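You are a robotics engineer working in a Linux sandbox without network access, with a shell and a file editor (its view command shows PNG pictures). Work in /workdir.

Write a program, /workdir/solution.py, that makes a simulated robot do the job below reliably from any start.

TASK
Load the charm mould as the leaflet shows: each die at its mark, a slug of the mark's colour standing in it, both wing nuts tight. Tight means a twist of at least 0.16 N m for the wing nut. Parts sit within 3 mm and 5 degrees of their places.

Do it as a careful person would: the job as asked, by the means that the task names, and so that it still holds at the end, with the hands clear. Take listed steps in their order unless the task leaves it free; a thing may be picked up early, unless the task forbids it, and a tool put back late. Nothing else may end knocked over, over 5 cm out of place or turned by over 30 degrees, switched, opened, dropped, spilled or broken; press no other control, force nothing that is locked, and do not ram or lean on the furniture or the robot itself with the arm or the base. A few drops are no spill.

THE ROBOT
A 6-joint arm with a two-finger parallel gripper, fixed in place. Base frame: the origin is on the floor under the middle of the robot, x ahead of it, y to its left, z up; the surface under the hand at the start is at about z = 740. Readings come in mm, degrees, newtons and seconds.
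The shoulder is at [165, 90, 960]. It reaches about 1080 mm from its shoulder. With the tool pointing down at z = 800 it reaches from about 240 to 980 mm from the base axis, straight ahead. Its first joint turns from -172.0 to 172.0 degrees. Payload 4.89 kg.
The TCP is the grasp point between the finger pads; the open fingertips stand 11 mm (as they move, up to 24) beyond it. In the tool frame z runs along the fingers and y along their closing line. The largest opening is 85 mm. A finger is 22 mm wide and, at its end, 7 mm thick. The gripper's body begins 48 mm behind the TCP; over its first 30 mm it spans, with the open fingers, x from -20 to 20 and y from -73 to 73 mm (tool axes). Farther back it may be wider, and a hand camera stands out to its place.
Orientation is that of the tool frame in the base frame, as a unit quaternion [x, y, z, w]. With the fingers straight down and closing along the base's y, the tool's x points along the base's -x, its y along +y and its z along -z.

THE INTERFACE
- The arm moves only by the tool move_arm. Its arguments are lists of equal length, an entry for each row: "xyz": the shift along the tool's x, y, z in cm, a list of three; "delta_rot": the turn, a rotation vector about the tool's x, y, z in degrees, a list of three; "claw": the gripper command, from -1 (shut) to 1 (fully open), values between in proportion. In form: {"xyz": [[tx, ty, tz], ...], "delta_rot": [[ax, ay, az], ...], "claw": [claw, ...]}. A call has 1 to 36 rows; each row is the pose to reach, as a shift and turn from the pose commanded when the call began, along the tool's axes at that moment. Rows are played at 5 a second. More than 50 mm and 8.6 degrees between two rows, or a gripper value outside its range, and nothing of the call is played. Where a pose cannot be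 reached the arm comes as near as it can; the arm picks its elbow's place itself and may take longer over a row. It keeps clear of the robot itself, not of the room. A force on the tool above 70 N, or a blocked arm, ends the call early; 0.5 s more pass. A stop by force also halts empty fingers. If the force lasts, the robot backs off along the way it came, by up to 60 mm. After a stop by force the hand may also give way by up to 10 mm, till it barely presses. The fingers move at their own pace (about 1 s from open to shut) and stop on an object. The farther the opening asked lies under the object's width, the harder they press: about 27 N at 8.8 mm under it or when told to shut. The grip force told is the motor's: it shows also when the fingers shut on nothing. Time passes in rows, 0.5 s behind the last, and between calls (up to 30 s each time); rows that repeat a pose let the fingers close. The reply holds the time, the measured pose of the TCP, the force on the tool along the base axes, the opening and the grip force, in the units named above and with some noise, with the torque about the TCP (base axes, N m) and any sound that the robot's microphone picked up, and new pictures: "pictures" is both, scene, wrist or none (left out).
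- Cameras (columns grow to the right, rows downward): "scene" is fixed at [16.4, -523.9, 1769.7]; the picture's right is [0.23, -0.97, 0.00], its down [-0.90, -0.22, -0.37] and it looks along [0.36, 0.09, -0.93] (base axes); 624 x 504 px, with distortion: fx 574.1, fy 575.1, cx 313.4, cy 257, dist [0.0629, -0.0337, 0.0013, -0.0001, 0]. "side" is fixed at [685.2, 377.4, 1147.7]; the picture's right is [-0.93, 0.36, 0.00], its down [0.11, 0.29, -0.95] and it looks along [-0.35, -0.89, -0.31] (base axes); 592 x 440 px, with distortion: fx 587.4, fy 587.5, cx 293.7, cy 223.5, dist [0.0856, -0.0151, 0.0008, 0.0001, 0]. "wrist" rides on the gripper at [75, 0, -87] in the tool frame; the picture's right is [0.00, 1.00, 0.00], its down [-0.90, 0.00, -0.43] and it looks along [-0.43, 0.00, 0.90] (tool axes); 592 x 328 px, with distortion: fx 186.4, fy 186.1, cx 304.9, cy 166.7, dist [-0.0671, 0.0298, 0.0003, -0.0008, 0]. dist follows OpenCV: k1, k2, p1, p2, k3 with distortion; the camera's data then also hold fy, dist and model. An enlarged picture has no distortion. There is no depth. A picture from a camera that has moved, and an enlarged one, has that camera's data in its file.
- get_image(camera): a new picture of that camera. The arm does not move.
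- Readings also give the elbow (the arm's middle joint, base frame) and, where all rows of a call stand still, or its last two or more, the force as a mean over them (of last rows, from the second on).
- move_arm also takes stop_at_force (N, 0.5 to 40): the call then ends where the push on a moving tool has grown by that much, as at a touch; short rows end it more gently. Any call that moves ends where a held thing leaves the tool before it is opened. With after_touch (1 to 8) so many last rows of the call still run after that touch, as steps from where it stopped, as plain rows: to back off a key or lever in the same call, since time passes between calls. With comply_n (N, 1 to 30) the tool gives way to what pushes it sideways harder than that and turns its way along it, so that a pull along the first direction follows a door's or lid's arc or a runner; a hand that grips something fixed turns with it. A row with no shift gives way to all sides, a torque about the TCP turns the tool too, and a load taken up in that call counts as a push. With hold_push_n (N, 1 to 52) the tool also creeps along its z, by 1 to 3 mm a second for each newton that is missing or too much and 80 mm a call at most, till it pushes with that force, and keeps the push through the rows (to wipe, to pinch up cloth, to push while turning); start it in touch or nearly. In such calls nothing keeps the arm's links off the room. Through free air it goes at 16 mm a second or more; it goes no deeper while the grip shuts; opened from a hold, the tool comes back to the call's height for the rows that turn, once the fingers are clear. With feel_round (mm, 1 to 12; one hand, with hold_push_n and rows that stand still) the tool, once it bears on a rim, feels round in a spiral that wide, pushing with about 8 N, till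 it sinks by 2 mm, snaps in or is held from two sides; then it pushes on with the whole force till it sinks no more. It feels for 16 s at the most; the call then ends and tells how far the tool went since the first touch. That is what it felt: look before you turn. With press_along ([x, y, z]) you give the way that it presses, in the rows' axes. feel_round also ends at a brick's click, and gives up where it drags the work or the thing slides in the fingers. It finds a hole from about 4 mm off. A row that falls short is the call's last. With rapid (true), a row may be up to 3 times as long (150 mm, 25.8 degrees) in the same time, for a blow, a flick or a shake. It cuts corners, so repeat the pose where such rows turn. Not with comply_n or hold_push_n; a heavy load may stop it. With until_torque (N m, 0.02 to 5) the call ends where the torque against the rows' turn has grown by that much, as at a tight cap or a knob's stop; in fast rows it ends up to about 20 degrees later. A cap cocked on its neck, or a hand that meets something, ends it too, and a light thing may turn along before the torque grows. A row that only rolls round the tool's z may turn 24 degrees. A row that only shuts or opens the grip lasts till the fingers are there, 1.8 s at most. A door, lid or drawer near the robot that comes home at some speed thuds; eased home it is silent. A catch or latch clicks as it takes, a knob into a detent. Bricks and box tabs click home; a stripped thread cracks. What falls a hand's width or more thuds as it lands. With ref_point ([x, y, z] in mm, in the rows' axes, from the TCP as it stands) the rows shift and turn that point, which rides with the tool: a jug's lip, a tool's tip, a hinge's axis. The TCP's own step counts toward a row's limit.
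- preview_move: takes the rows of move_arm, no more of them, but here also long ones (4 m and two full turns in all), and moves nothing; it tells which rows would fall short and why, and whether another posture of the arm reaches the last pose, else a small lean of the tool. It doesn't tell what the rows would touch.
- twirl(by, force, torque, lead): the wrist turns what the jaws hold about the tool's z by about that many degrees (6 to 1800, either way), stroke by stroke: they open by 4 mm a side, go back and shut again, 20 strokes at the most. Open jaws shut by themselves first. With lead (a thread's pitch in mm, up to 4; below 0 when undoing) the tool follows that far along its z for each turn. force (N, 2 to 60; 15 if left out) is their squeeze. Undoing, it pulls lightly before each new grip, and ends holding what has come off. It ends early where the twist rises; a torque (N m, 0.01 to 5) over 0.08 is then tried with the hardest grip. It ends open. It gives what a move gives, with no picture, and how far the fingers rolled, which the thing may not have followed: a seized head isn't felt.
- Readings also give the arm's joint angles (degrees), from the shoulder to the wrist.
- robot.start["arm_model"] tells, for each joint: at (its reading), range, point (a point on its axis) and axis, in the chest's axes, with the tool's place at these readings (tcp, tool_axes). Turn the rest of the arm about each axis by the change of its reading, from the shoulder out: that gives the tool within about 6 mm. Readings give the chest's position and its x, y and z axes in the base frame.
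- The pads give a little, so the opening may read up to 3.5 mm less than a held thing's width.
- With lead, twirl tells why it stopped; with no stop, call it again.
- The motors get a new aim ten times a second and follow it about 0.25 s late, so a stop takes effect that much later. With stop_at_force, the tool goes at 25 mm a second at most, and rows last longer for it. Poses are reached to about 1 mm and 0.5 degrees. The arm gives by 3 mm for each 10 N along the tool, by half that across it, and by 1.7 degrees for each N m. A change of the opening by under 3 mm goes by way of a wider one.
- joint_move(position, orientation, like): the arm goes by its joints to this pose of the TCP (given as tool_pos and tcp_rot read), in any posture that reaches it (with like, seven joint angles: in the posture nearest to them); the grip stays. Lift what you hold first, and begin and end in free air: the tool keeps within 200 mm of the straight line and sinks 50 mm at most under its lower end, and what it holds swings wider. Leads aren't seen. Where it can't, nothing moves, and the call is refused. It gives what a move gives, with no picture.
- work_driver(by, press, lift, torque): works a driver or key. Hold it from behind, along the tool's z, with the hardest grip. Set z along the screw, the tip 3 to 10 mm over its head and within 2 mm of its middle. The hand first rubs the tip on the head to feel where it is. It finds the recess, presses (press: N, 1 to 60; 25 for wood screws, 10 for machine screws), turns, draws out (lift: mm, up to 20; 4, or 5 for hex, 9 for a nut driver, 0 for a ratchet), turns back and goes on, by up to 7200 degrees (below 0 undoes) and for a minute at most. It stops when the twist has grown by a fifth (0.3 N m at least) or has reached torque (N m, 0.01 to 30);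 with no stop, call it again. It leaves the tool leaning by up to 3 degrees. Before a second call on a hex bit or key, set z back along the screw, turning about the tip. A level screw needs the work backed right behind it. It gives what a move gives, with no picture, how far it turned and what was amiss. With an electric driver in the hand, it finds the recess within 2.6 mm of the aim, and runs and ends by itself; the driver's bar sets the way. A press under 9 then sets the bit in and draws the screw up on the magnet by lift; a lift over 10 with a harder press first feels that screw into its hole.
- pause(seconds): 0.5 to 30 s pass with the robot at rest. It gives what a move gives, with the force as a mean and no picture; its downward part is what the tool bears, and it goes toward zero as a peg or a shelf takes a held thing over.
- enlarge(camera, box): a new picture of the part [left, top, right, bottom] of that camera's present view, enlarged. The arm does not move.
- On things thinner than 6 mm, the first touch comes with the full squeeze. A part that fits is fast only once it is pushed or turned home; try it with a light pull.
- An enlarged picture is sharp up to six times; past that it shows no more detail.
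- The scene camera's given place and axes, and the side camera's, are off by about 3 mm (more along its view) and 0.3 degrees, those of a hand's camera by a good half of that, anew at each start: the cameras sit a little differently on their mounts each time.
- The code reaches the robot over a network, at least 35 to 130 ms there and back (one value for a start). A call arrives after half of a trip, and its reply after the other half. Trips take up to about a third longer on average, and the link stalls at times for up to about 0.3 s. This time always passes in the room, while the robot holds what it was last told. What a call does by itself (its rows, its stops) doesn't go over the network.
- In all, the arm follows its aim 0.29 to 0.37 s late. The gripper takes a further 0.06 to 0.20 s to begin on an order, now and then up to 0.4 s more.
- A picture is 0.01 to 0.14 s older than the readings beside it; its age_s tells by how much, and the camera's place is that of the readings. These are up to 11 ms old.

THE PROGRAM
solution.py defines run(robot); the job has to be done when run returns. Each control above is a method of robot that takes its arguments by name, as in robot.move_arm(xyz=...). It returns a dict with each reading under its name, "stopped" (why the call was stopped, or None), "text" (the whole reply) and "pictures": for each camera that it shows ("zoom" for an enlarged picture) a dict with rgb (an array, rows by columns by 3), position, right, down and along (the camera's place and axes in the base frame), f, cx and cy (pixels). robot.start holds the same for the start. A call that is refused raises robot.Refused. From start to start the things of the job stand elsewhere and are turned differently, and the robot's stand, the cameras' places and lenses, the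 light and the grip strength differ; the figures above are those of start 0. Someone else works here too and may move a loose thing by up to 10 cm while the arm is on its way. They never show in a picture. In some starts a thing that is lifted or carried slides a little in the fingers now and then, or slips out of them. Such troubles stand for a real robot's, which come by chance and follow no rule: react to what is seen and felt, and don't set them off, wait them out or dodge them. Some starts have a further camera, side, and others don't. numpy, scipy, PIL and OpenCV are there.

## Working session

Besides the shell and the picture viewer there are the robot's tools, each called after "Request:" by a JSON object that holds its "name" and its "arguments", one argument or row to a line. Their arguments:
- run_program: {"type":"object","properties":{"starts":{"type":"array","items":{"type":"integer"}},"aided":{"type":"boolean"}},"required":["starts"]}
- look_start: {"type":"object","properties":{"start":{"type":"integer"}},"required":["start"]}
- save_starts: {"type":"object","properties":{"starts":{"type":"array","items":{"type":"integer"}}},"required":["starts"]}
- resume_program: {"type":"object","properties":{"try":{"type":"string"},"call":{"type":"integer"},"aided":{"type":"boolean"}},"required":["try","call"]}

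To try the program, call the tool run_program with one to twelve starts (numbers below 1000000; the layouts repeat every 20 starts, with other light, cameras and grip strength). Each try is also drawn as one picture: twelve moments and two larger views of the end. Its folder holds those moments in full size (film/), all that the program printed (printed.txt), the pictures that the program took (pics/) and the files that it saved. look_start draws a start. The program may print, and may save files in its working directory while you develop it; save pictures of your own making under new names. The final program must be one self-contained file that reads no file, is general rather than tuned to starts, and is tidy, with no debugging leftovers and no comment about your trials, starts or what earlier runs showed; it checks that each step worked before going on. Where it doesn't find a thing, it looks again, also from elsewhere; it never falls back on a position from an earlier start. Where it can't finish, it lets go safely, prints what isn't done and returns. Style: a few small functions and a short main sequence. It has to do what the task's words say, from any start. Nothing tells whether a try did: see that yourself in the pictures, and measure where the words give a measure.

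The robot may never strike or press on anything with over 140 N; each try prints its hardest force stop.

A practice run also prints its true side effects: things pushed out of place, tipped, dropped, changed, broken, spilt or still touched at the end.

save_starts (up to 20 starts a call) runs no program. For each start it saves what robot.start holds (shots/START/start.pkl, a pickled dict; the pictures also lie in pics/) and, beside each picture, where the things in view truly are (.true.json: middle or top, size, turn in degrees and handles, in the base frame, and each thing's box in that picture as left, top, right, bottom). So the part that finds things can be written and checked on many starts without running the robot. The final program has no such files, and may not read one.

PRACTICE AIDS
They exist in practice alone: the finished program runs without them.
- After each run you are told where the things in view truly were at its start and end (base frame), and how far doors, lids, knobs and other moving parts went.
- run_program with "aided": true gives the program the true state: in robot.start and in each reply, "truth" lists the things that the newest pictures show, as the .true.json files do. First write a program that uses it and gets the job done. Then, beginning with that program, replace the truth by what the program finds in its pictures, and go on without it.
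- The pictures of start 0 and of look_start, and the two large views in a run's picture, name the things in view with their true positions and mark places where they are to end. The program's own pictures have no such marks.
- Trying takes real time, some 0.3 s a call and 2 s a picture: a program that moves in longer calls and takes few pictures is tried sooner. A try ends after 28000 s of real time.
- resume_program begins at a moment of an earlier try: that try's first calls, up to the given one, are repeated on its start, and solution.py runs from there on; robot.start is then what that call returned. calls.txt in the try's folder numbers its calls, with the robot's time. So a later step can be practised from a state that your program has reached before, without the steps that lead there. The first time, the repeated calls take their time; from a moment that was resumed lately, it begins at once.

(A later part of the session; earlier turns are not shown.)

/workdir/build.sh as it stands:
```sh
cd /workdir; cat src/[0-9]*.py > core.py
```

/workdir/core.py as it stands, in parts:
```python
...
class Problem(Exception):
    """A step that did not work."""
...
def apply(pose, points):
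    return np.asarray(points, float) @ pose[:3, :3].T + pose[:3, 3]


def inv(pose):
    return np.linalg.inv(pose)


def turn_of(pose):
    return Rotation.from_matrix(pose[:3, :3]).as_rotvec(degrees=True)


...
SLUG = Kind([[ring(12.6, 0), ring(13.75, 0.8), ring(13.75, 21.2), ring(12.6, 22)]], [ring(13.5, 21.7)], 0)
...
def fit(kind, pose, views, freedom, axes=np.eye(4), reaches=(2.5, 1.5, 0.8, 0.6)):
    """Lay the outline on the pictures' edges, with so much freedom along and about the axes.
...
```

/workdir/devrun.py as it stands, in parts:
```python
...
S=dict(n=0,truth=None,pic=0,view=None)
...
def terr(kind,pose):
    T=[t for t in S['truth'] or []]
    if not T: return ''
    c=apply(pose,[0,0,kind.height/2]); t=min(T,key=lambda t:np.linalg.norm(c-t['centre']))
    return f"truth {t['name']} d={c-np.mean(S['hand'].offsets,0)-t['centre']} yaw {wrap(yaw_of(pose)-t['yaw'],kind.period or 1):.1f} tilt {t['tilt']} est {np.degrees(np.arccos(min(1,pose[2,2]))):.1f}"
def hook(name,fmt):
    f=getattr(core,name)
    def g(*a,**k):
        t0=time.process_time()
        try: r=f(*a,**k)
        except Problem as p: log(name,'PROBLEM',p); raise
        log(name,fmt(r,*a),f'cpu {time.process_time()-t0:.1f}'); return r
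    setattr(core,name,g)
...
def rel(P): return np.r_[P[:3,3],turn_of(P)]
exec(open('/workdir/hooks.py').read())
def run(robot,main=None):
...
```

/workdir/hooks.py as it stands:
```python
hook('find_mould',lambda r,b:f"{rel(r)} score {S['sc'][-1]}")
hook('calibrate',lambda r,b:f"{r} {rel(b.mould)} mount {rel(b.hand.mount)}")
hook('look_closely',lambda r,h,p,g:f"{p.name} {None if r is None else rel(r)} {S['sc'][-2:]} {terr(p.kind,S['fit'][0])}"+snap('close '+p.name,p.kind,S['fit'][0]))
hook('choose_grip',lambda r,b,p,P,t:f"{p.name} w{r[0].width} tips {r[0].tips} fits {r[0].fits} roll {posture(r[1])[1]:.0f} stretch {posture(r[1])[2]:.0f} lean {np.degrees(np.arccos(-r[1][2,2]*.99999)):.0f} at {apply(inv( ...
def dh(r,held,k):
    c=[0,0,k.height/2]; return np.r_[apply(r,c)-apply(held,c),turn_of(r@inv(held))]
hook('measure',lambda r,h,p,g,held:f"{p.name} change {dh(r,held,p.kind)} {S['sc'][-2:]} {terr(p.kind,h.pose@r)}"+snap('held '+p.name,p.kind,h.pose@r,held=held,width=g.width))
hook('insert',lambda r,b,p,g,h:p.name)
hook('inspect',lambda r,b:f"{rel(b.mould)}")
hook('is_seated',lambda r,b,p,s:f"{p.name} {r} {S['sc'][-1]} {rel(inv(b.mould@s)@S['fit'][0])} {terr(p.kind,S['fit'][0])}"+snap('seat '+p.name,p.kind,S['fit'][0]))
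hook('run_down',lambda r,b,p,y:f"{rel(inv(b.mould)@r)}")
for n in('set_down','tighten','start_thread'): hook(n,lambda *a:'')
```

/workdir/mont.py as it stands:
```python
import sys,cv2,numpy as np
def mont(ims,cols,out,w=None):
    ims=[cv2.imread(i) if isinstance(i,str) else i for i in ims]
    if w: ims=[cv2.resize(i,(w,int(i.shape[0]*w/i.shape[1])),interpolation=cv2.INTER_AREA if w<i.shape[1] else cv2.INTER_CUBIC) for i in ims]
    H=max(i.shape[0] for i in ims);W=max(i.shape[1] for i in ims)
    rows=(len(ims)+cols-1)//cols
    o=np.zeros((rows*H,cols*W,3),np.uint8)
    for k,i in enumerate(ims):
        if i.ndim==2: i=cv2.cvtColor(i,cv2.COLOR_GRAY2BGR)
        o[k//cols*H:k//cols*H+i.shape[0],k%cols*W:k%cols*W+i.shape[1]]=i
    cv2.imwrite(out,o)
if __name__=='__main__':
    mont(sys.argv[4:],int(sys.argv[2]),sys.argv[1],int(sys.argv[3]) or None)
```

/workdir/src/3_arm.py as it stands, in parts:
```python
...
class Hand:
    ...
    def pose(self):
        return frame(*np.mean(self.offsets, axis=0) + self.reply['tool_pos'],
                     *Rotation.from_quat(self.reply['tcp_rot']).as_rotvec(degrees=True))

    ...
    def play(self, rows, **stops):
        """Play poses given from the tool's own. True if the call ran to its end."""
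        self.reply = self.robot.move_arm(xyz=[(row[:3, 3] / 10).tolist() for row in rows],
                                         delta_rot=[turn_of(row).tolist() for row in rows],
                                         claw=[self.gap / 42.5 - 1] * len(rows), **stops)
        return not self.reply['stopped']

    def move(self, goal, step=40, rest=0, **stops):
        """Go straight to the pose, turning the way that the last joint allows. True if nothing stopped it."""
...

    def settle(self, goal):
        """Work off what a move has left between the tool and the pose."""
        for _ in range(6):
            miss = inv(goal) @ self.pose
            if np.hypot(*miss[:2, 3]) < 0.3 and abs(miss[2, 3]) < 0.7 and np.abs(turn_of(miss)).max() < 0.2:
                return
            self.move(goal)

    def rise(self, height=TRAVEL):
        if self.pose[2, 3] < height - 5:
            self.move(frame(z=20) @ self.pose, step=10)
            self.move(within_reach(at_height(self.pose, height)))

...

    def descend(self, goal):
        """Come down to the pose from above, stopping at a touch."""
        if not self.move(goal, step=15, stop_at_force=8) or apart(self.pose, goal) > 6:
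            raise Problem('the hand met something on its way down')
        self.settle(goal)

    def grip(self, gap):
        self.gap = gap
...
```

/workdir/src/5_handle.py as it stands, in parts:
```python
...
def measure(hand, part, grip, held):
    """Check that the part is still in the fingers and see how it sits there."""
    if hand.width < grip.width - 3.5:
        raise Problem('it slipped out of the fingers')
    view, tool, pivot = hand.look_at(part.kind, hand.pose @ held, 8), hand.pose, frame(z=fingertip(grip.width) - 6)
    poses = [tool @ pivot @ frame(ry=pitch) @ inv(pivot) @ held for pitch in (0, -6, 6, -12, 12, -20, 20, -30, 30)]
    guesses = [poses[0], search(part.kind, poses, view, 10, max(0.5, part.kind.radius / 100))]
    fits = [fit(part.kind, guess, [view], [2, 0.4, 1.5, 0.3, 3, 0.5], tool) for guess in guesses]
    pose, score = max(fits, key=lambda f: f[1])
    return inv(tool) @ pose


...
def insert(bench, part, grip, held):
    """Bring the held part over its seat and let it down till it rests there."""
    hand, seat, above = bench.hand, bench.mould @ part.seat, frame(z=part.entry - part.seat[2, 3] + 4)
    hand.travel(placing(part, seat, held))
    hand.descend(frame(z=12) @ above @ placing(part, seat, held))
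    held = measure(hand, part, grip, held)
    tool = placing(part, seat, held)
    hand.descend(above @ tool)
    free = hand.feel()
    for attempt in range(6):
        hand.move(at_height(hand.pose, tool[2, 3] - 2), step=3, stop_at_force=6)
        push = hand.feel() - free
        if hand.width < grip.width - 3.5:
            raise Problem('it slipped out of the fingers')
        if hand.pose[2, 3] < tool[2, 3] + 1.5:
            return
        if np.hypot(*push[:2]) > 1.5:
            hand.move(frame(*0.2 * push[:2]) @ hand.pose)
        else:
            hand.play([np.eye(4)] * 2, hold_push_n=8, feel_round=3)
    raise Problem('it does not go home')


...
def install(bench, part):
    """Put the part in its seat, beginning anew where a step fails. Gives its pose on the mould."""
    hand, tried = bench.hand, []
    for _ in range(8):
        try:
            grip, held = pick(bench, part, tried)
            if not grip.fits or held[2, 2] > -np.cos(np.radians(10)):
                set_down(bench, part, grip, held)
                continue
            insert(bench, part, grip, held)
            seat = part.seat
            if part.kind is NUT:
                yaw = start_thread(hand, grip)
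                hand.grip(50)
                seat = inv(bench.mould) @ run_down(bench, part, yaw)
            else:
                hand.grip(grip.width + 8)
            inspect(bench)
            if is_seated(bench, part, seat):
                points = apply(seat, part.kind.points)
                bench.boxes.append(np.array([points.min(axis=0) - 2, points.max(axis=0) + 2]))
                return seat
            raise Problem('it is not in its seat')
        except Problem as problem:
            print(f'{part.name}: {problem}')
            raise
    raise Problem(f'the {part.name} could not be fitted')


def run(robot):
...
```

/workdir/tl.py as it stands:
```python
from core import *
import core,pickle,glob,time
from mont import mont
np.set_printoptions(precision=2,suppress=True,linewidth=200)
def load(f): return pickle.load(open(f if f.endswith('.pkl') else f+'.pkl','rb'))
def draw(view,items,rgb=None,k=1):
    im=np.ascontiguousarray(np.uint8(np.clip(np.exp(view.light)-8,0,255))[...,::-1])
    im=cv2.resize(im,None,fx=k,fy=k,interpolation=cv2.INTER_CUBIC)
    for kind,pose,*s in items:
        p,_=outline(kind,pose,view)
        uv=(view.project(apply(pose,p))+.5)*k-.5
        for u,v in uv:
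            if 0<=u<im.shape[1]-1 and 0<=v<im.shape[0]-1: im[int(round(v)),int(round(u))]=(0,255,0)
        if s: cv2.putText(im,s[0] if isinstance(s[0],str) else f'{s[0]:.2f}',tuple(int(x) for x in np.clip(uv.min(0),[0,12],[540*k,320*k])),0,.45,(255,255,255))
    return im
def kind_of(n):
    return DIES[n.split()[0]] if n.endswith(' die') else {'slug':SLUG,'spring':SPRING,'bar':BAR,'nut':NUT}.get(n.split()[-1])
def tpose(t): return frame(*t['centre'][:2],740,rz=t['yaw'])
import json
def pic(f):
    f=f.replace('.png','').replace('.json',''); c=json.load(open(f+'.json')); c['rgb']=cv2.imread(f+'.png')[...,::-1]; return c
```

View /workdir/v/a.png

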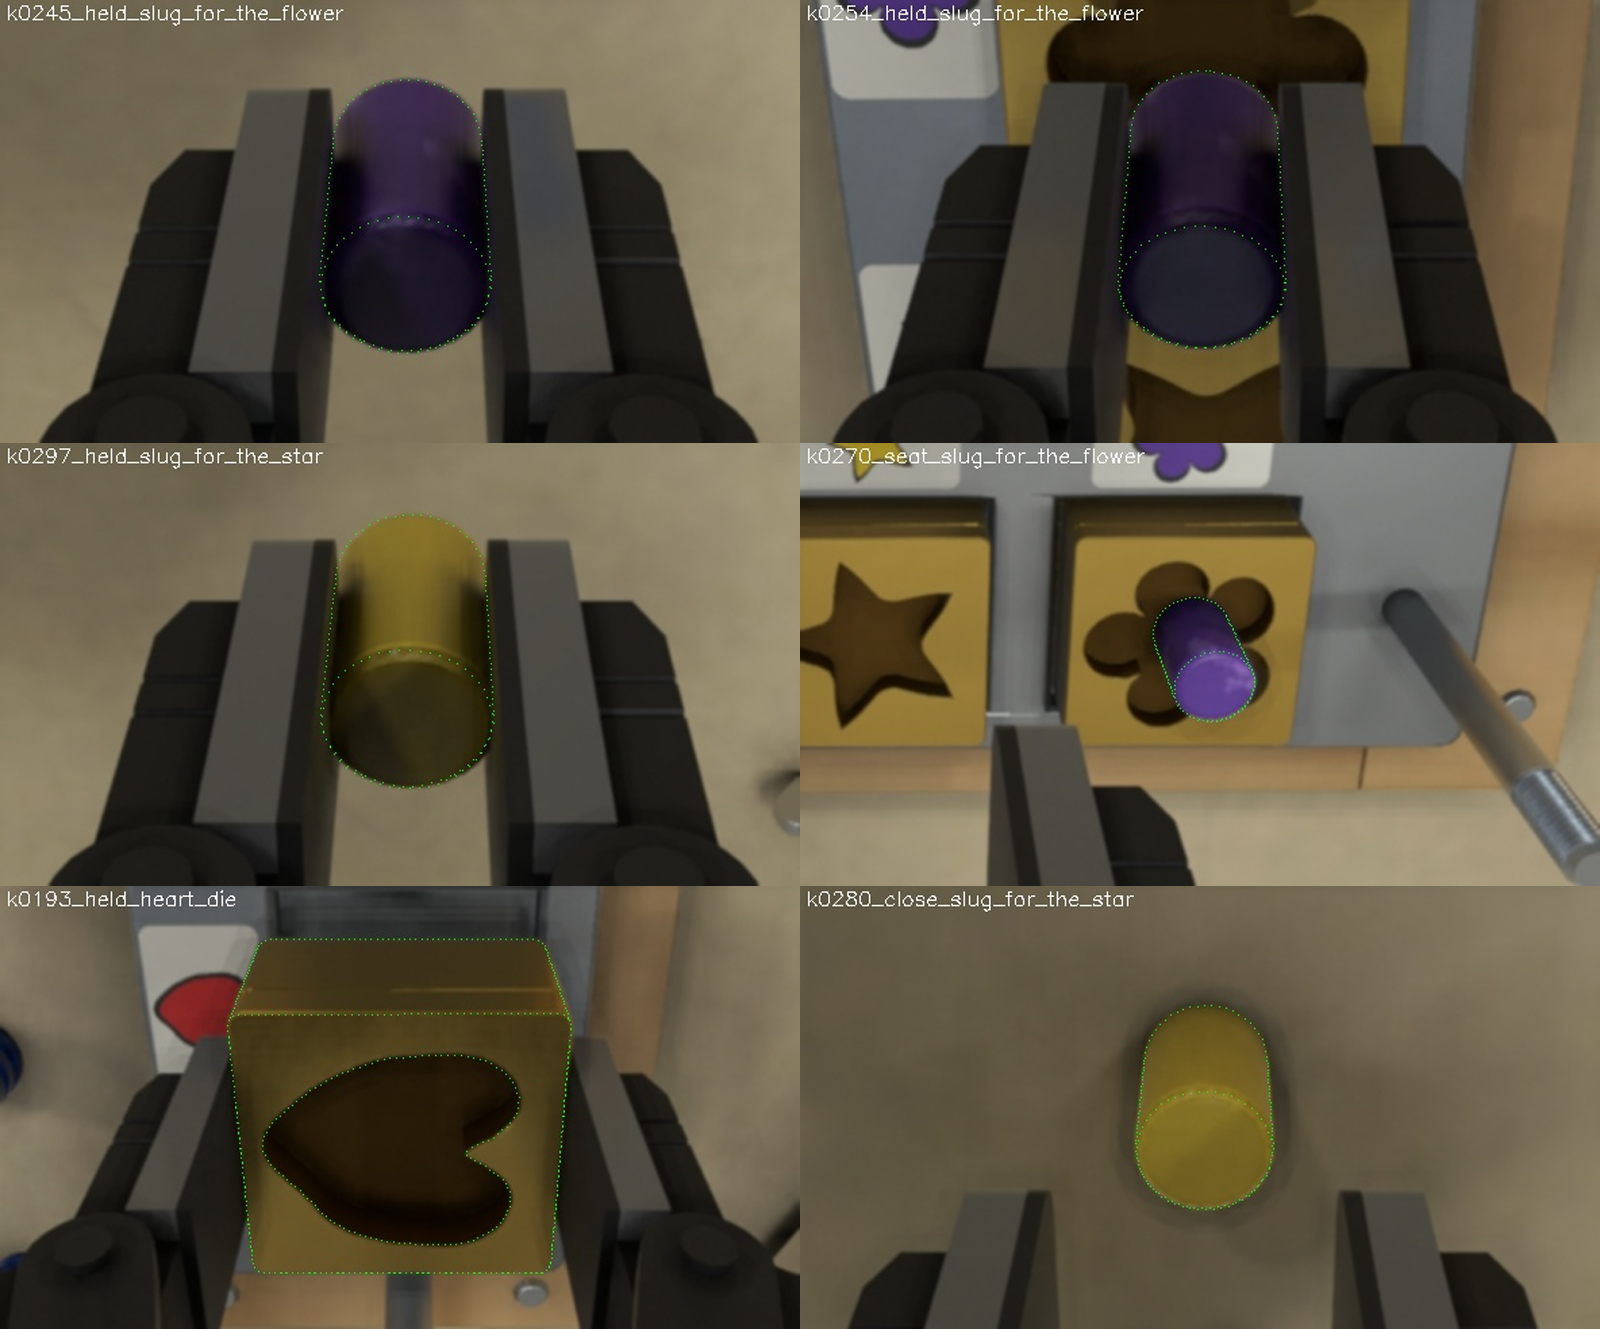

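```bash
cd /workdir && python3 - <<'E'
import re
def sub(f,a,b):
    s=open(f).read(); assert s.count(a)==1,(f,a,s.count(a)); open(f,'w').write(s.replace(a,b))
A='src/3_arm.py'; H='src/5_handle.py'
sub(A,'''    def settle(self, goal):
        """Work off what a move has left between the tool and the pose."""
        for _ in range(6):
            miss = inv(goal) @ self.pose
            if np.hypot(*miss[:2, 3]) < 0.3 and abs(miss[2, 3]) < 0.7 and np.abs(turn_of(miss)).max() < 0.2:
                return
            self.move(goal)
''','''    def settle(self, goal, within=1.0):
        """Work off what a move has left between the tool and the pose, in mm and degrees."""
        for _ in range(6):
            miss = inv(goal) @ self.pose
            if np.hypot(*miss[:2, 3]) < within and abs(miss[2, 3]) < 1 and np.abs(turn_of(miss)).max() < within:
                return
            self.move(goal)
''')
sub(A,'''    def descend(self, goal):''','''    def descend(self, goal, within=1.0):''')
sub(A,'''        self.settle(goal)

    def grip''','''        self.settle(goal, within)

    def grip''')
sub(A,'''                                         claw=[self.gap / 42.5 - 1] * len(rows), **stops)
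        return''','''                                         claw=[self.gap / 42.5 - 1] * len(rows), **stops)
        if 'left the tool' in (self.reply['stopped'] or ''):
            raise Problem('it slipped out of the fingers')
        return''')
sub(H,'''    fits = [fit(part.kind, guess, [view], [2, 0.4, 1.5, 0.3, 3, 0.5], tool) for guess in guesses]''',
'''    fits = [fit(part.kind, guess, [view], [0.3 if part.kind is SLUG else 1, 0.4, 2, 0.3, 3, 0.5], tool) for guess in guesses]''')
sub(H,'''    hand.descend(above @ tool)
''','''    hand.descend(above @ tool, 0.4)
''')
sub(H,'''            print(f'{part.name}: {problem}')
            raise
''','''            print(f'{part.name}: {problem}')
            if hand.gap == 0 and hand.width > 1.5:
                raise
            hand.rise()
''')
s=open('hooks.py').read()
s=s.replace('''hook('measure',lambda r,h,p,g,held:f"{p.name} change {dh(r,held,p.kind)} {S['sc'][-2:]} {terr(p.kind,h.pose@r)}"''','''def tin(h,p,held):
    if not S['truth']: return ''
    c=apply(h.pose@held,[0,0,p.kind.height/2]); t=min(S['truth'],key=lambda t:np.linalg.norm(c-t['centre']))
    return f"TRUE_IN {apply(inv(h.pose),t['centre']+np.mean(h.offsets,0))}"
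hook('measure',lambda r,h,p,g,held:f"{p.name} change {dh(r,held,p.kind)} {S['sc'][-2:]} {terr(p.kind,h.pose@r)} {tin(h,p,r)}"''')
open('hooks.py','w').write(s)
E
sh build.sh; cat solution.py; python3 -c "
from tl import *
d=load('runs/013_start4/k0254_held_slug_for_the_flower'); print(d['truth'][:3])"
```

```text
import sys; sys.path.insert(0,"/workdir")
from devrun import run
[{'name': 'flower die', 'centre': [610.0, -49.0, 765.0], 'size': [42.0, 42.0, 22.0], 'yaw': -90.0, 'tilt': 0, 'foot_top_z': [754.0, 776.0]}, {'name': 'plastic slug', 'centre': [610.0, -49.0, 804.0], 'size': [14.0, 14.0, 22.0], 'yaw': -147.0, 'tilt': 0, 'foot_top_z': [793.0, 816.0]}, {'name': 'star die', 'centre': [610.0, -105.0, 765.0], 'size': [42.0, 42.0, 22.0], 'yaw': -90.0, 'tilt': 0, 'foot_top_z': [754.0, 776.0]}]
```

Request:
{"name": "run_program", "arguments": {
  "starts": [4,25],
  "aided": true
}}

```text
start 4: the program ran to its end; ended at 1095 s after 627 calls; force stops 0; side effects: none; picture: runs/014_start4/film.png
truly, at the start (base frame, mm): flower die middle [613.0, 188.0, 751.0], turned -33.0 degrees; plastic slug middle [590.0, -344.0, 751.0], turned -101.0 degrees; star die middle [538.0, 86.0, 751.0], turned -15.0 degrees; plastic slug middle [545.0, -373.0, 751.0], turned -67.0 degrees; heart die middle [655.0, 118.0, 751.0], turned 84.0 degrees; plastic slug middle [580.0, -286.0, 751.0], turned -12.0 degrees; press bar middle [750.0, -147.0, 749.0], turned -116.0 degrees; die spring middle [524.0, -243.0, 752.0], turned 117.0 degrees; die spring middle [523.0, -182.0, 752.0], turned 21.0 degrees; wing nut middle [743.0, -316.0, 750.0], turned -129.0 degrees; wing nut middle [718.0, -411.0, 750.0], turned 39.0 degrees; mould base middle [603.0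, -105.0, 792.0], turned -90.0 degrees
truly, at the end (base frame, mm): flower die middle [611.0, -49.0, 765.0], turned -90.0 degrees; plastic slug middle [613.0, -47.0, 781.0], turned -146.0 degrees; star die middle [611.0, -105.0, 765.0], turned -90.0 degrees; plastic slug middle [613.0, -104.0, 781.0], turned -104.0 degrees; heart die middle [611.0, -160.0, 765.0], turned -90.0 degrees; plastic slug middle [612.0, -161.0, 781.0], turned -30.0 degrees; press bar middle [611.0, -104.0, 801.0], turned 90.0 degrees; die spring middle [610.0, -4.0, 822.0], turned 11.0 degrees; die spring middle [610.0, -204.0, 822.0], turned -38.0 degrees; wing nut middle [611.0, -205.0, 846.0], turned -91.0 degrees; wing nut middle [611.0, -5.0, 846.0], turned 95.0 degrees; mould base middle [604.0, -105.0, 792.0], turned -90.0 degrees; leaflet middle [933.0, -96.0, 873.0], turned -91.0 degrees
slug for the heart: it has been moved
spring 1: it slipped out of the fingers
The mould is loaded.

start 25: the program ran to its end; ended at 1062 s after 588 calls; force stops 0; side effects: none; picture: runs/014_start25/film.png
truly, at the start (base frame, mm): flower die middle [593.0, 267.0, 751.0], turned -162.0 degrees; plastic slug middle [493.0, -44.0, 751.0], turned -82.0 degrees; star die middle [519.0, 222.0, 751.0], turned 108.0 degrees; plastic slug middle [732.0, -136.0, 751.0], turned -48.0 degrees; heart die middle [698.0, 357.0, 751.0], turned 64.0 degrees; plastic slug middle [467.0, 13.0, 751.0], turned -87.0 degrees; press bar middle [746.0, 52.0, 749.0], turned -93.0 degrees; die spring middle [511.0, -148.0, 752.0], turned -168.0 degrees; die spring middle [568.0, -101.0, 752.0], turned -157.0 degrees; wing nut middle [675.0, -182.0, 750.0], turned -102.0 degrees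; wing nut middle [625.0, -227.0, 750.0], turned 30.0 degrees; flower centre middle [580.0, 450.0, 746.0], turned -90.0 degrees; mould base middle [603.0, 95.0, 792.0], turned -90.0 degrees; ladybird middle [650.0, 450.0, 746.0], turned -60.0 degrees; flower centre middle [580.0, 520.0, 746.0], turned -90.0 degrees; flower centre middle [650.0, 520.0, 746.0], turned -90.0 degrees
truly, at the end (base frame, mm): flower die middle [611.0, 152.0, 765.0], turned -90.0 degrees; plastic slug middle [610.0, 152.0, 781.0], turned 37.0 degrees; star die middle [611.0, 96.0, 765.0], turned -90.0 degrees; plastic slug middle [610.0, 96.0, 781.0], turned -123.0 degrees; heart die middle [610.0, 40.0, 765.0], turned -91.0 degrees; plastic slug middle [610.0, 40.0, 781.0], turned -162.0 degrees; press bar middle [611.0, 96.0, 801.0], turned 90.0 degrees; die spring middle [611.0, -4.0, 822.0], turned 131.0 degrees; die spring middle [612.0, 196.0, 822.0], turned -36.0 degrees; wing nut middle [610.0, -4.0, 846.0], turned -89.0 degrees; wing nut middle [611.0, 196.0, 846.0], turned 92.0 degrees; mould base middle [604.0, 96.0, 792.0], turned -90.0 degrees; leaflet middle [923.0, 40.0, 873.0], turned -89.0 degrees
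star die: it has been moved
star die: it slipped out of the fingers
The mould is loaded.
```

```bash
cd /workdir && cp core.py core_v1.py; grep -v '^    ' runs/014_start4/log.txt | grep -v 'look_closely\|inspect' | sed 's/cpu.*//; s/  */ /g' | cut -c1-230; grep -n 'left the tool' -B3 -A1 runs/014_start*/log.txt | cut -c1-220
```

```text
[2] find_mould [ 601.29 -106.45 740. 0. 0. -89.97] score 0.67 
[24] calibrate [('flower', np.float32(74.6767)), ('star', np.float32(-85.04148)), ('heart', np.float32(8.095037))] [ 603.32 -105.2 740.03 0. 0. -89.93] mount [ 1.47 0.59 4.5 0.02 -0.04 -0.16] 
[53] choose_grip flower die w42 tips 9 fits True roll 38 stretch 471 lean 0 at [-292.89 9.7 -0.03] 
[65] measure flower die change [-0.44 0.4 0.42 0.04 0.18 0.03] [0.89, 0.89] truth flower die d=[-0.23 -0.34 -0.49] yaw -0.1 tilt 0 est 0.3 TRUE_IN [-0.72 0.32 19.9 ] 
[68] measure flower die change [ 0.47 0.05 -0.26 0. 0.24 -0.13] [0.85, 0.85] truth flower die d=[ 0.2 0.13 -0.13] yaw 0.3 tilt 0 est 0.3 TRUE_IN [-0.36 -0.23 20. ] 
[74] insert flower die 
[80] is_seated flower die True 0.77 [ 0.32 -0.63 0. 0. 0. 0.12] truth flower die d=[-0.76 -0.29 0.05] yaw 0.2 tilt 0 est 0.0 
[83] choose_grip star die w42 tips 9 fits True roll 9 stretch 371 lean 0 at [-190.07 -65.25 -0.03] 
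[93] measure star die change [-0.41 0.79 0.25 0.13 -0.16 -0.17] [0.9, 0.9] truth star die d=[ 0.17 -0.12 -0.41] yaw 0.5 tilt 0 est 0.2 TRUE_IN [-0.65 0.02 20.1 ] 
[99] measure star die change [-0.01 0.2 4.74 0.03 0.66 -0.37] [0.9, 0.76] truth star die d=[ 0.72 -0.01 -0.15] yaw 0.2 tilt 1 est 0.9 TRUE_IN [-0.85 -0.58 25.09] 
[107] insert star die 
[113] is_seated star die True 0.87 [-0.08 -0.38 0. 0. 0. 0.19] truth star die d=[-0.26 -0.04 0.05] yaw 0.2 tilt 0 est 0.0 
[116] choose_grip heart die w42 tips 9 fits True roll -85 stretch 495 lean 0 at [-222.65 51.66 -0.03] 
[125] measure heart die change [-0.36 0.26 0.54 -0.01 0.45 -0.06] [0.93, 0.93] truth heart die d=[ 0.17 0.24 -0.62] yaw -0.1 tilt 0 est 0.4 TRUE_IN [-0.21 0.19 20.8 ] 
[129] measure heart die change [-0.12 -0.05 -0.35 -0.05 -0.54 -0.15] [0.9, 0.9] truth heart die d=[ 0.42 -0.59 -0.46] yaw 0.4 tilt 1 est 0.8 TRUE_IN [ 0. -0.43 20.6 ] 
[139] insert heart die 
[145] is_seated heart die True 0.84 [-0.41 0.25 0. 0. 0. 0.07] truth heart die d=[ 0.42 -0.48 0.04] yaw 0.2 tilt 0 est 0.0 
[152] choose_grip slug for the flower w14 tips 9 fits True roll -0 stretch 521 lean 0 at [239.53 -13.66 -0.03] 
[161] measure slug for the flower change [-0.44 0.32 0.3 0.06 -1.95 0. ] [0.75, 0.76] truth plastic slug d=[ 0.05 -0.36 -0.38] yaw 0.0 tilt 0 est 1.8 TRUE_IN [-0.32 -0.07 22.7 ] 
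[165] measure slug for the flower change [-0.04 0.66 -0.22 -0.01 1.1 -0.01] [0.77, 0.77] truth plastic slug d=[ 0.13 0.55 -0.07] yaw -0.1 tilt 2 est 0.9 TRUE_IN [-1.2 0.24 22.77] 
[169] insert slug for the flower 
[175] is_seated slug for the flower True 0.66 [-0.41 0.4 0. 0. 0. 0. ] truth plastic slug d=[ 0.49 -0.47 0.06] yaw 0.1 tilt 0 est 0.0 
[178] choose_grip slug for the star w14 tips 9 fits True roll -5 stretch 501 lean 0 at [268.29 -58.56 -0.03] 
[188] measure slug for the star change [-0.11 -0.12 0.28 0.04 -1.76 -0.01] [0.78, 0.78] truth plastic slug d=[0.32 0.38 0.07] yaw 0.0 tilt 0 est 1.8 TRUE_IN [ 0.05 -0.58 22.5 ] 
[192] measure slug for the star change [ 0.04 -0.15 -0.16 0.04 1.01 -0. ] [0.77, 0.75] truth plastic slug d=[-0.33 -0.07 -0.36] yaw 0.3 tilt 2 est 1.4 TRUE_IN [ 0.22 0.1 21.92] 
[197] insert slug for the star 
[203] is_seated slug for the star True 0.73 [-0.62 1.05 0. 0. 0. -0. ] truth plastic slug d=[ 0.12 -0.23 0.07] yaw 0.1 tilt 0 est 0.0 
[206] choose_grip slug for the heart w14 tips 9 fits True roll -12 stretch 483 lean 0 at [181.58 -22.85 -0.03] 
[215] choose_grip slug for the heart w14 tips 9 fits True roll 38 stretch 521 lean 0 at [162.97 28.95 -0.03] 
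[225] measure slug for the heart change [-0.09 -0.16 -0.17 -0.01 -1.59 -0. ] [0.77, 0.76] truth plastic slug d=[-0.04 0.28 -0.6 ] yaw -0.0 tilt 0 est 1.3 TRUE_IN [ 0.54 0.14 21.9 ] 
[228] measure slug for the heart change [ 0.03 -0.13 -0.2 0.03 0.7 0. ] [0.79, 0.72] truth plastic slug d=[-0.25 0.24 0.43] yaw -0.4 tilt 2 est 0.8 TRUE_IN [ 0.62 0.3 22.72] 
[235] insert slug for the heart 
[241] is_seated slug for the heart True 0.74 [ 0.2 -0.23 0. 0. 0. 0. ] truth plastic slug d=[ 0.13 -0.33 0.05] yaw 0.1 tilt 0 est 0.0 
[248] choose_grip press bar w36 tips 4 fits True roll -87 stretch 594 lean 0 at [ 42.17 147.39 -0.03] 
[260] measure press bar change [ 0.82 0.01 0.98 0. -0.45 0.1 ] [0.58, 0.58] truth press bar d=[-1.02 -0.39 -0.97] yaw -0.3 tilt 0 est 0.4 TRUE_IN [-6.44 -0.49 17.28] 
[265] measure press bar change [-0.21 -0.29 -0.98 -0.02 -0.57 -0.06] [0.6, 0.26] truth press bar d=[0.17 0.74 0.36] yaw 0.3 tilt 1 est 0.4 TRUE_IN [-6.6 -0.2 17.63] 
[273] insert press bar 
[279] is_seated press bar True 0.54 [ 0.13 -0.63 0. 0. 0. 0.3 ] truth press bar d=[-0.68 -0.31 0.04] yaw 0.4 tilt 0 est 0.0 
[284] choose_grip spring 1 w20 tips 7 fits True roll -12 stretch 411 lean 0 at [139.38 -79.99 -0.03] 
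[299] choose_grip spring 1 w20 tips 7 fits True roll -72 stretch 412 lean 0 at [135.73 -77.37 -0.03] 
[310] measure spring 1 change [-0.82 0.46 1.13 -0.06 0.19 -0.01] [0.82, 0.83] truth die spring d=[ 0.24 0.26 -1.22] yaw 0.0 tilt 0 est 0.2 TRUE_IN [ 0.08 0.06 18.1 ] 
[313] measure spring 1 change [-0.28 -0.16 -0.12 -0.01 -0.08 -0.01] [0.87, 0.8] truth die spring d=[ 0.15 -1.01 -1.3 ] yaw -0.1 tilt 1 est 0.5 TRUE_IN [ 0.45 -0.15 17.9 ] 
[319] insert spring 1 
[325] is_seated spring 1 True 0.68 [-0.59 -1.04 0. 0. 0. 0. ] truth die spring d=[-1.11 -0.81 0.53] yaw 0.1 tilt 0 est 0.0 
[328] choose_grip spring 2 w20 tips 7 fits True roll -7 stretch 383 lean 0 at [ 78.22 -81.59 -0.03] 
[340] measure spring 2 change [-0.76 -0.04 1.02 0.01 0.2 -0. ] [0.88, 0.79] truth die spring d=[ 0.33 -0.4 -1.21] yaw 0.0 tilt 0 est 0.2 TRUE_IN [ 0.18 0.32 18.2 ] 
[344] measure spring 2 change [ 0.2 -0.04 -0.05 -0.03 -0.06 -0. ] [0.87, 0.87] truth die spring d=[ 0.14 -0.57 -1.35] yaw -0.2 tilt 0 est 0.3 TRUE_IN [ 0.45 -0.05 18. ] 
[349] insert spring 2 
[355] is_seated spring 2 True 0.72 [-0.61 -0.71 0. 0. 0. 0. ] truth die spring d=[0.35 0.27 0.53] yaw 0.1 tilt 1 est 0.0 
[364] choose_grip wing nut 1 w39 tips 6 fits True roll 9 stretch 667 lean 0 at [307.53 113.66 -0.03] 
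[376] measure wing nut 1 change [ 0.5 -0.31 -0.89 0.06 -0.88 -0.14] [0.72, 0.72] truth wing nut d=[-0.23 -0. 0.6 ] yaw 0.3 tilt 1 est 0.9 TRUE_IN [ 1.03 0.24 18.9 ] 
[383] measure wing nut 1 change [ 0.13 -0.07 -3.24 0.08 0.02 -0.2 ] [0.8, 0.76] truth wing nut d=[ 0.21 -0.15 -0.04] yaw 0.1 tilt 1 est 0.2 TRUE_IN [ 1.52 0.14 15.02] 
[393] insert wing nut 1 
[396] start_thread 
[457] run_down [-100. 7. 95.56 0. 0. 17.77] 
[462] is_seated wing nut 1 True 0.79 [-0.41 0.28 0. 0. 0. 0.31] truth wing nut d=[-0.07 0.36 -0.7 ] yaw 0.1 tilt 0 est 0.0 
[465] choose_grip wing nut 2 w39 tips 6 fits True roll 4 stretch 643 lean 0 at [212.87 138.46 -0.03] 
[478] measure wing nut 2 change [ 0.25 0.11 -0.75 0.04 -1.07 -0.13] [0.73, 0.73] truth wing nut d=[-0.56 -0.17 -0.15] yaw -0.1 tilt 0 est 1.0 TRUE_IN [-0.02 0.69 18.2 ] 
[482] measure wing nut 2 change [ 0.41 -0.17 -0.43 0.03 0.04 -0.07] [0.81, 0.81] truth wing nut d=[-0.71 0.14 0.59] yaw 0.8 tilt 1 est 0.4 TRUE_IN [ 0. -0.11 18.5 ] 
[489] insert wing nut 2 
[492] start_thread 
[557] run_down [100. 7. 95.56 0. 0. 16.88] 
[562] is_seated wing nut 2 True 0.73 [0.43 0.62 0. 0. 0. 0.12] truth wing nut d=[ 0.86 -0.18 -0.71] yaw 0.1 tilt 0 est 0.0 
[586] tighten 
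[625] tighten 
[627] end real 784 
runs/014_start25/log.txt-70-    [77] move_arm 1 {} t120.3 [465.2, 143.5, 788.2] j6 80.6 F[0.6, -0.2, 0.7] T[0.0, -0.01, -0.01] g52.8 
runs/014_start25/log.txt-71-    [78] move_arm 2 {'stop_at_force': 8} t121.7 [463.9, 144.3, 771.8] j6 81.4 F[-0.2, -0.7, -0.3] T[0.02, 0.01, 0.0] g52.8 
runs/014_start25/log.txt-72-    [79] move_arm 2 {} t123.8 [464.2, 144.2, 771.8] j6 81.4 F[0.12, 0.01, 0.1] T[0.0, -0.01, -0.02] g41.8 
runs/014_start25/log.txt:73:    [80] move_arm 3 {} t125.9 [465.2, 144.6, 791.7] j6 81.4 F[-1.0, 0.3, 0.8] T[0.0, 0.04, 0.02] g0.1 stopped in row 3: the held thing left the tool; the commanded pose is now the measured one
runs/014_start25/log.txt-74-    [81] move_arm 3 {} t127.2 [465.0, 144.8, 811.9] j6 81.5 F[0.5, -0.1, -0.2] T[-0.03, 0.02, -0.03] g0.1 
--
runs/014_start4/log.txt-277-    [291] move_arm 2 {'stop_at_force': 8} t450.3 [524.9, -243.1, 772.0] j6 -12.2 F[0.0, 0.1, 0.0] T[0.01, 0.0, -0.03] g30.6 
runs/014_start4/log.txt-278-    [292] move_arm 2 {} t451.8 [524.9, -243.1, 772.1] j6 -12.2 F[0.25, 0.02, 0.1] T[0.03, 0.0, 0.01] g19.6 
runs/014_start4/log.txt-279-    [293] move_arm 3 {} t453.1 [524.7, -244.3, 792.4] j6 -12.3 F[0.0, 0.7, 0.4] T[0.03, 0.0, 0.05] g2.5 
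runs/014_start4/log.txt:280:    [294] move_arm 4 {} t454.1 [524.5, -244.1, 802.0] j6 -12.3 F[-1.1, 1.0, 0.3] T[-0.11, -0.03, -0.02] g0.1 stopped in row 2: the held thing left the tool; the commanded pose is now the measu
runs/014_start4/log.txt-281-    [295] move_arm 3 {} t455.4 [524.6, -244.4, 820.1] j6 -12.3 F[0.4, -0.6, -0.7] T[-0.01, -0.06, 0.0] g0.1 
```

View /workdir/runs/014_start4/film.png

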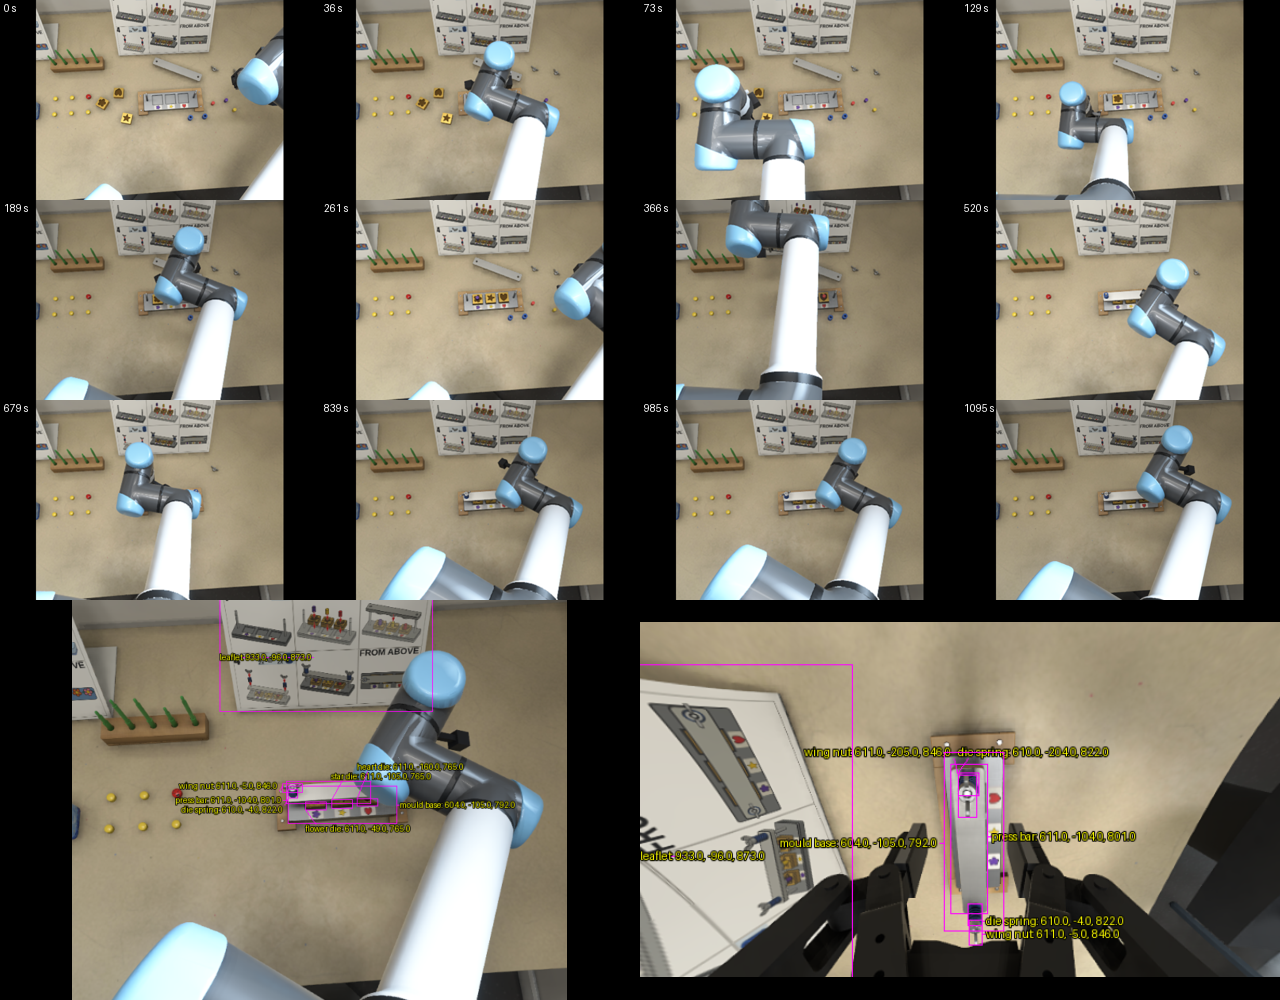

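```bash
cd /workdir && cat > t20.py <<'E'
from tl import *
import sys
for f in sorted(glob.glob(sys.argv[1]+'/k*.pkl')):
    d=load(f)
    if 'seat' in f or 'bar' in f:
        print(f.split('/')[-1][:22],' '.join(f"{t['name'].split()[-1]}{np.int32(t['centre']).tolist()}t{t['tilt']}" for t in d['truth'] if t['name'] in('plastic slug','press bar') and t['centre'][2]>770))
E
python3 t20.py runs/014_start4; sed -n '/\[265\] measure/,/\[279\] is/p' runs/014_start4/log.txt | cut -c1-200;  sed -n '/\[383\] measure/,/\[410\]/p' runs/014_start4/log.txt | cut -c1-200
```

```text
k0080_seat_flower_die. 
k0113_seat_star_die.pk 
k0145_seat_heart_die.p 
k0175_seat_slug_for_th slug[610, -48, 781]t0
k0203_seat_slug_for_th slug[610, -48, 781]t0 slug[611, -104, 781]t0
k0241_seat_slug_for_th slug[610, -48, 781]t0 slug[611, -104, 781]t0 slug[610, -161, 781]t0
k0248_close_press_bar. slug[610, -48, 781]t0 slug[611, -104, 781]t0 slug[610, -161, 781]t0
k0253_close_press_bar. slug[610, -48, 781]t0 slug[611, -104, 781]t0 slug[610, -161, 781]t0
k0260_held_press_bar.p slug[610, -48, 781]t0 slug[611, -104, 781]t0 slug[610, -161, 781]t0 bar[749, -148, 908]t0
k0265_held_press_bar.p slug[610, -48, 781]t0 slug[611, -104, 781]t0 slug[610, -161, 781]t0 bar[610, -106, 863]t1
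k0279_seat_press_bar.p slug[613, -47, 781]t0 slug[613, -104, 781]t0 slug[612, -161, 781]t0 bar[611, -104, 801]t0
k0325_seat_spring_1.pk slug[613, -47, 781]t0 slug[613, -104, 781]t0 slug[611, -161, 781]t0 bar[611, -104, 801]t0
k0355_seat_spring_2.pk slug[613, -47, 781]t0 slug[613, -104, 781]t0 slug[611, -161, 781]t0 bar[611, -104, 801]t1
k0462_seat_wing_nut_1. slug[613, -47, 781]t0 slug[613, -104, 781]t0 slug[612, -161, 781]t0 bar[611, -104, 801]t1
k0562_seat_wing_nut_2. slug[613, -47, 781]t0 slug[613, -104, 781]t0 slug[612, -161, 781]t0 bar[611, -104, 801]t1
[265] measure press bar change [-0.21 -0.29 -0.98 -0.02 -0.57 -0.06] [0.6, 0.26] truth press bar d=[0.17 0.74 0.36] yaw 0.3 tilt 1 est 0.4 TRUE_IN [-6.6  -0.2  17.63] cpu 0.8
    [266] move_arm 1 {'stop_at_force': 8} t400.0 [610.5, -98.6, 867.9] j6 66.1 F[-0.7, -0.3, -3.7] T[0.0, 0.01, -0.01] g35.8 
    [267] move_arm 1 {} t400.9 [610.4, -99.8, 869.4] j6 65.3 F[0.4, 0.4, -3.8] T[-0.01, 0.0, -0.02] g35.8 
    [268] pause 0 {'seconds': 0.5} t401.9 [610.4, -99.7, 869.2] j6 65.3 F[0.05, 0.09, -2.85] T[0.02, 0.01, -0.02] g35.8 
    [269] move_arm 18 {'stop_at_force': 6} t405.6 [610.0, -99.1, 828.7] j6 65.4 F[0.1, 1.5, -3.1] T[0.02, 0.01, 0.02] g35.8 stopped in row 16: the force on the tool changed by as much as was asked; th
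    [270] pause 0 {'seconds': 0.5} t406.7 [610.0, -99.1, 829.0] j6 65.4 F[-0.34, 0.28, -2.82] T[0.0, -0.02, -0.01] g35.8 
    [271] move_arm 2 {'hold_push_n': 8, 'feel_round': 3} t421.8 [611.3, -97.7, 817.1] j6 64.5 F[-0.4, 0.3, 3.81] T[-0.03, -0.02, -0.1] g36.4 stopped in row 2: it sank and bears again, or is held from 
    [272] move_arm 1 {'stop_at_force': 6} t422.9 [611.3, -97.6, 817.1] j6 64.6 F[-0.4, 0.5, -0.2] T[-0.02, 0.0, -0.3] g36.4 
    [273] pause 0 {'seconds': 0.5} t423.9 [611.3, -97.6, 817.1] j6 64.6 F[-0.27, 0.4, -0.33] T[-0.02, -0.02, -0.16] g35.9 
[273] insert press bar cpu 0.9
    [274] move_arm 2 {} t425.2 [612.2, -97.8, 816.1] j6 64.2 F[0.07, 0.26, 0.31] T[0.0, 0.01, 0.01] g44.4 
    [275] move_arm 3 {} t426.5 [610.9, -98.8, 835.6] j6 64.0 F[-0.9, -0.6, 0.1] T[0.01, 0.01, -0.03] g44.4 
    [276] move_arm 3 {} t427.9 [611.9, -96.8, 925.5] j6 64.2 F[0.4, 0.1, 0.2] T[-0.03, -0.02, 0.02] g44.4 
    [277] move_arm 13 {} t431.2 [563.5, -105.4, 925.3] j6 -27.3 F[0.2, -0.3, -1.1] T[0.07, -0.01, 0.03] g44.4 
[278] inspect [ 604.29 -104.38  740.03    0.      0.    -89.92] cpu 0.2
[279] is_seated press bar True 0.54 [ 0.13 -0.63  0.    0.    0.    0.3 ] truth press bar d=[-0.68 -0.31  0.04] yaw 0.4 tilt 0 est 0.0 cpu 0.1
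[383] measure wing nut 1 change [ 0.13 -0.07 -3.24  0.08  0.02 -0.2 ] [0.8, 0.76] truth wing nut d=[ 0.21 -0.15 -0.04] yaw 0.1 tilt 1 est 0.2 TRUE_IN [ 1.52  0.14 15.02] cpu 0.2
    [384] move_arm 2 {'stop_at_force': 8} t586.2 [612.9, -4.4, 872.3] j6 -14.4 F[-0.4, 0.5, 0.5] T[0.0, 0.0, -0.02] g38.5 
    [385] move_arm 1 {} t587.1 [613.0, -4.6, 872.3] j6 -14.6 F[-0.3, -0.4, -0.2] T[-0.03, -0.03, -0.02] g38.5 
    [386] move_arm 1 {} t588.0 [611.6, -4.0, 873.1] j6 -14.4 F[1.3, 0.8, -0.6] T[0.02, 0.02, -0.02] g38.5 
    [387] move_arm 1 {} t588.9 [612.7, -4.2, 872.8] j6 -14.4 F[0.4, 0.5, -0.8] T[-0.01, 0.0, -0.03] g38.5 
    [388] move_arm 1 {} t589.8 [611.7, -4.0, 872.6] j6 -14.5 F[0.5, -0.3, -0.2] T[0.01, -0.01, 0.0] g38.5 
    [389] move_arm 1 {} t590.8 [612.6, -5.3, 872.7] j6 -14.5 F[-0.1, 0.8, -1.5] T[-0.02, 0.03, -0.03] g38.5 
    [390] move_arm 1 {} t591.7 [611.6, -4.1, 872.6] j6 -14.4 F[0.1, 0.2, -0.2] T[-0.02, 0.0, 0.0] g38.5 
    [391] pause 0 {'seconds': 0.5} t592.7 [611.6, -4.1, 872.7] j6 -14.5 F[-0.15, 0.13, -0.02] T[0.0, -0.01, -0.01] g38.5 
    [392] move_arm 3 {'stop_at_force': 6} t594.2 [612.7, -4.1, 868.1] j6 -14.4 F[-3.2, 0.3, 7.0] T[0.05, -0.13, -0.03] g38.5 
    [393] pause 0 {'seconds': 0.5} t595.3 [612.9, -4.0, 867.7] j6 -14.4 F[0.14, 0.23, 4.03] T[0.05, -0.1, 0.02] g38.5 
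[393] insert wing nut 1 cpu 0.3
    [394] move_arm 16 {'hold_push_n': 3} t599.2 [610.5, -5.7, 866.1] j6 105.1 F[-8.3, -2.0, 5.9] T[-0.05, 0.03, 0.06] g38.5 
    [395] move_arm 5 {'stop_at_force': 4} t599.9 [610.6, -5.6, 865.9] j6 105.2 F[-6.5, -1.8, 8.0] T[-0.01, 0.19, 0.02] g38.5 stopped in row 1: the force on the tool changed by as much as was asked; th
    [396] move_arm 1 {} t600.8 [610.6, -5.5, 865.8] j6 105.2 F[-0.5, -3.2, -4.9] T[-0.01, -0.14, 0.06] g38.5 
[396] start_thread  cpu 0.0
    [397] move_arm 2 {} t602.5 [610.6, -5.5, 865.7] j6 105.2 F[-0.44, -0.02, 0.33] T[0.0, 0.02, -0.01] g50.1 
    [398] move_arm 20 {} t607.2 [612.4, -3.5, 874.1] j6 -53.1 F[0.3, 0.3, 0.1] T[0.02, -0.01, 0.01] g50.1 
    [399] move_arm 14 {} t610.7 [611.8, -2.6, 877.8] j6 -164.5 F[-0.5, 0.0, 0.4] T[0.01, 0.0, 0.02] g50.1 
    [400] move_arm 1 {} t611.6 [610.6, -4.5, 878.5] j6 -164.6 F[-0.5, -0.3, 0.8] T[-0.03, -0.01, -0.05] g50.1 
    [401] move_arm 2 {} t613.5 [610.8, -4.0, 878.5] j6 -164.6 F[0.35, 1.46, 0.22] T[0.06, -0.01, 0.01] g3.5 
    [402] move_arm 34 {'until_torque': 0.1} t621.9 [610.9, -4.3, 877.7] j6 99.8 F[0.7, -0.7, 0.4] T[0.0, -0.01, -0.02] g3.5 
    [403] move_arm 2 {} t624.5 [610.9, -4.3, 878.6] j6 99.9 F[0.07, 0.08, -0.69] T[0.01, 0.02, 0.01] g49.9 
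    [404] move_arm 20 {} t629.3 [610.1, -4.9, 877.9] j6 -56.4 F[-0.2, 0.9, 0.9] T[0.01, 0.0, -0.03] g49.9 
    [405] move_arm 3 {} t630.5 [611.1, -5.1, 876.9] j6 -80.0 F[0.2, 0.5, -0.2] T[0.01, -0.01, 0.0] g49.9 
    [406] move_arm 2 {} t632.5 [610.7, -4.9, 876.8] j6 -79.9 F[-1.05, 0.33, 0.28] T[0.0, 0.02, 0.01] g3.6 
    [407] move_arm 23 {'until_torque': 0.1} t637.8 [611.1, -3.3, 876.1] j6 100.0 F[2.4, 3.3, -0.5] T[-0.03, 0.01, 0.06] g3.6 
    [408] move_arm 2 {} t639.5 [610.3, -4.3, 876.4] j6 100.0 F[0.18, 0.4, -0.26] T[-0.02, 0.01, -0.01] g49.7 
    [409] move_arm 20 {} t644.2 [610.8, -4.9, 876.9] j6 -56.9 F[-1.1, -0.2, -0.2] T[-0.01, 0.01, 0.05] g50.0 
    [410] move_arm 3 {} t645.5 [611.0, -4.9, 876.9] j6 -80.3 F[1.1, 0.0, 0.0] T[0.03, -0.02, 0.0] g50.0 
```

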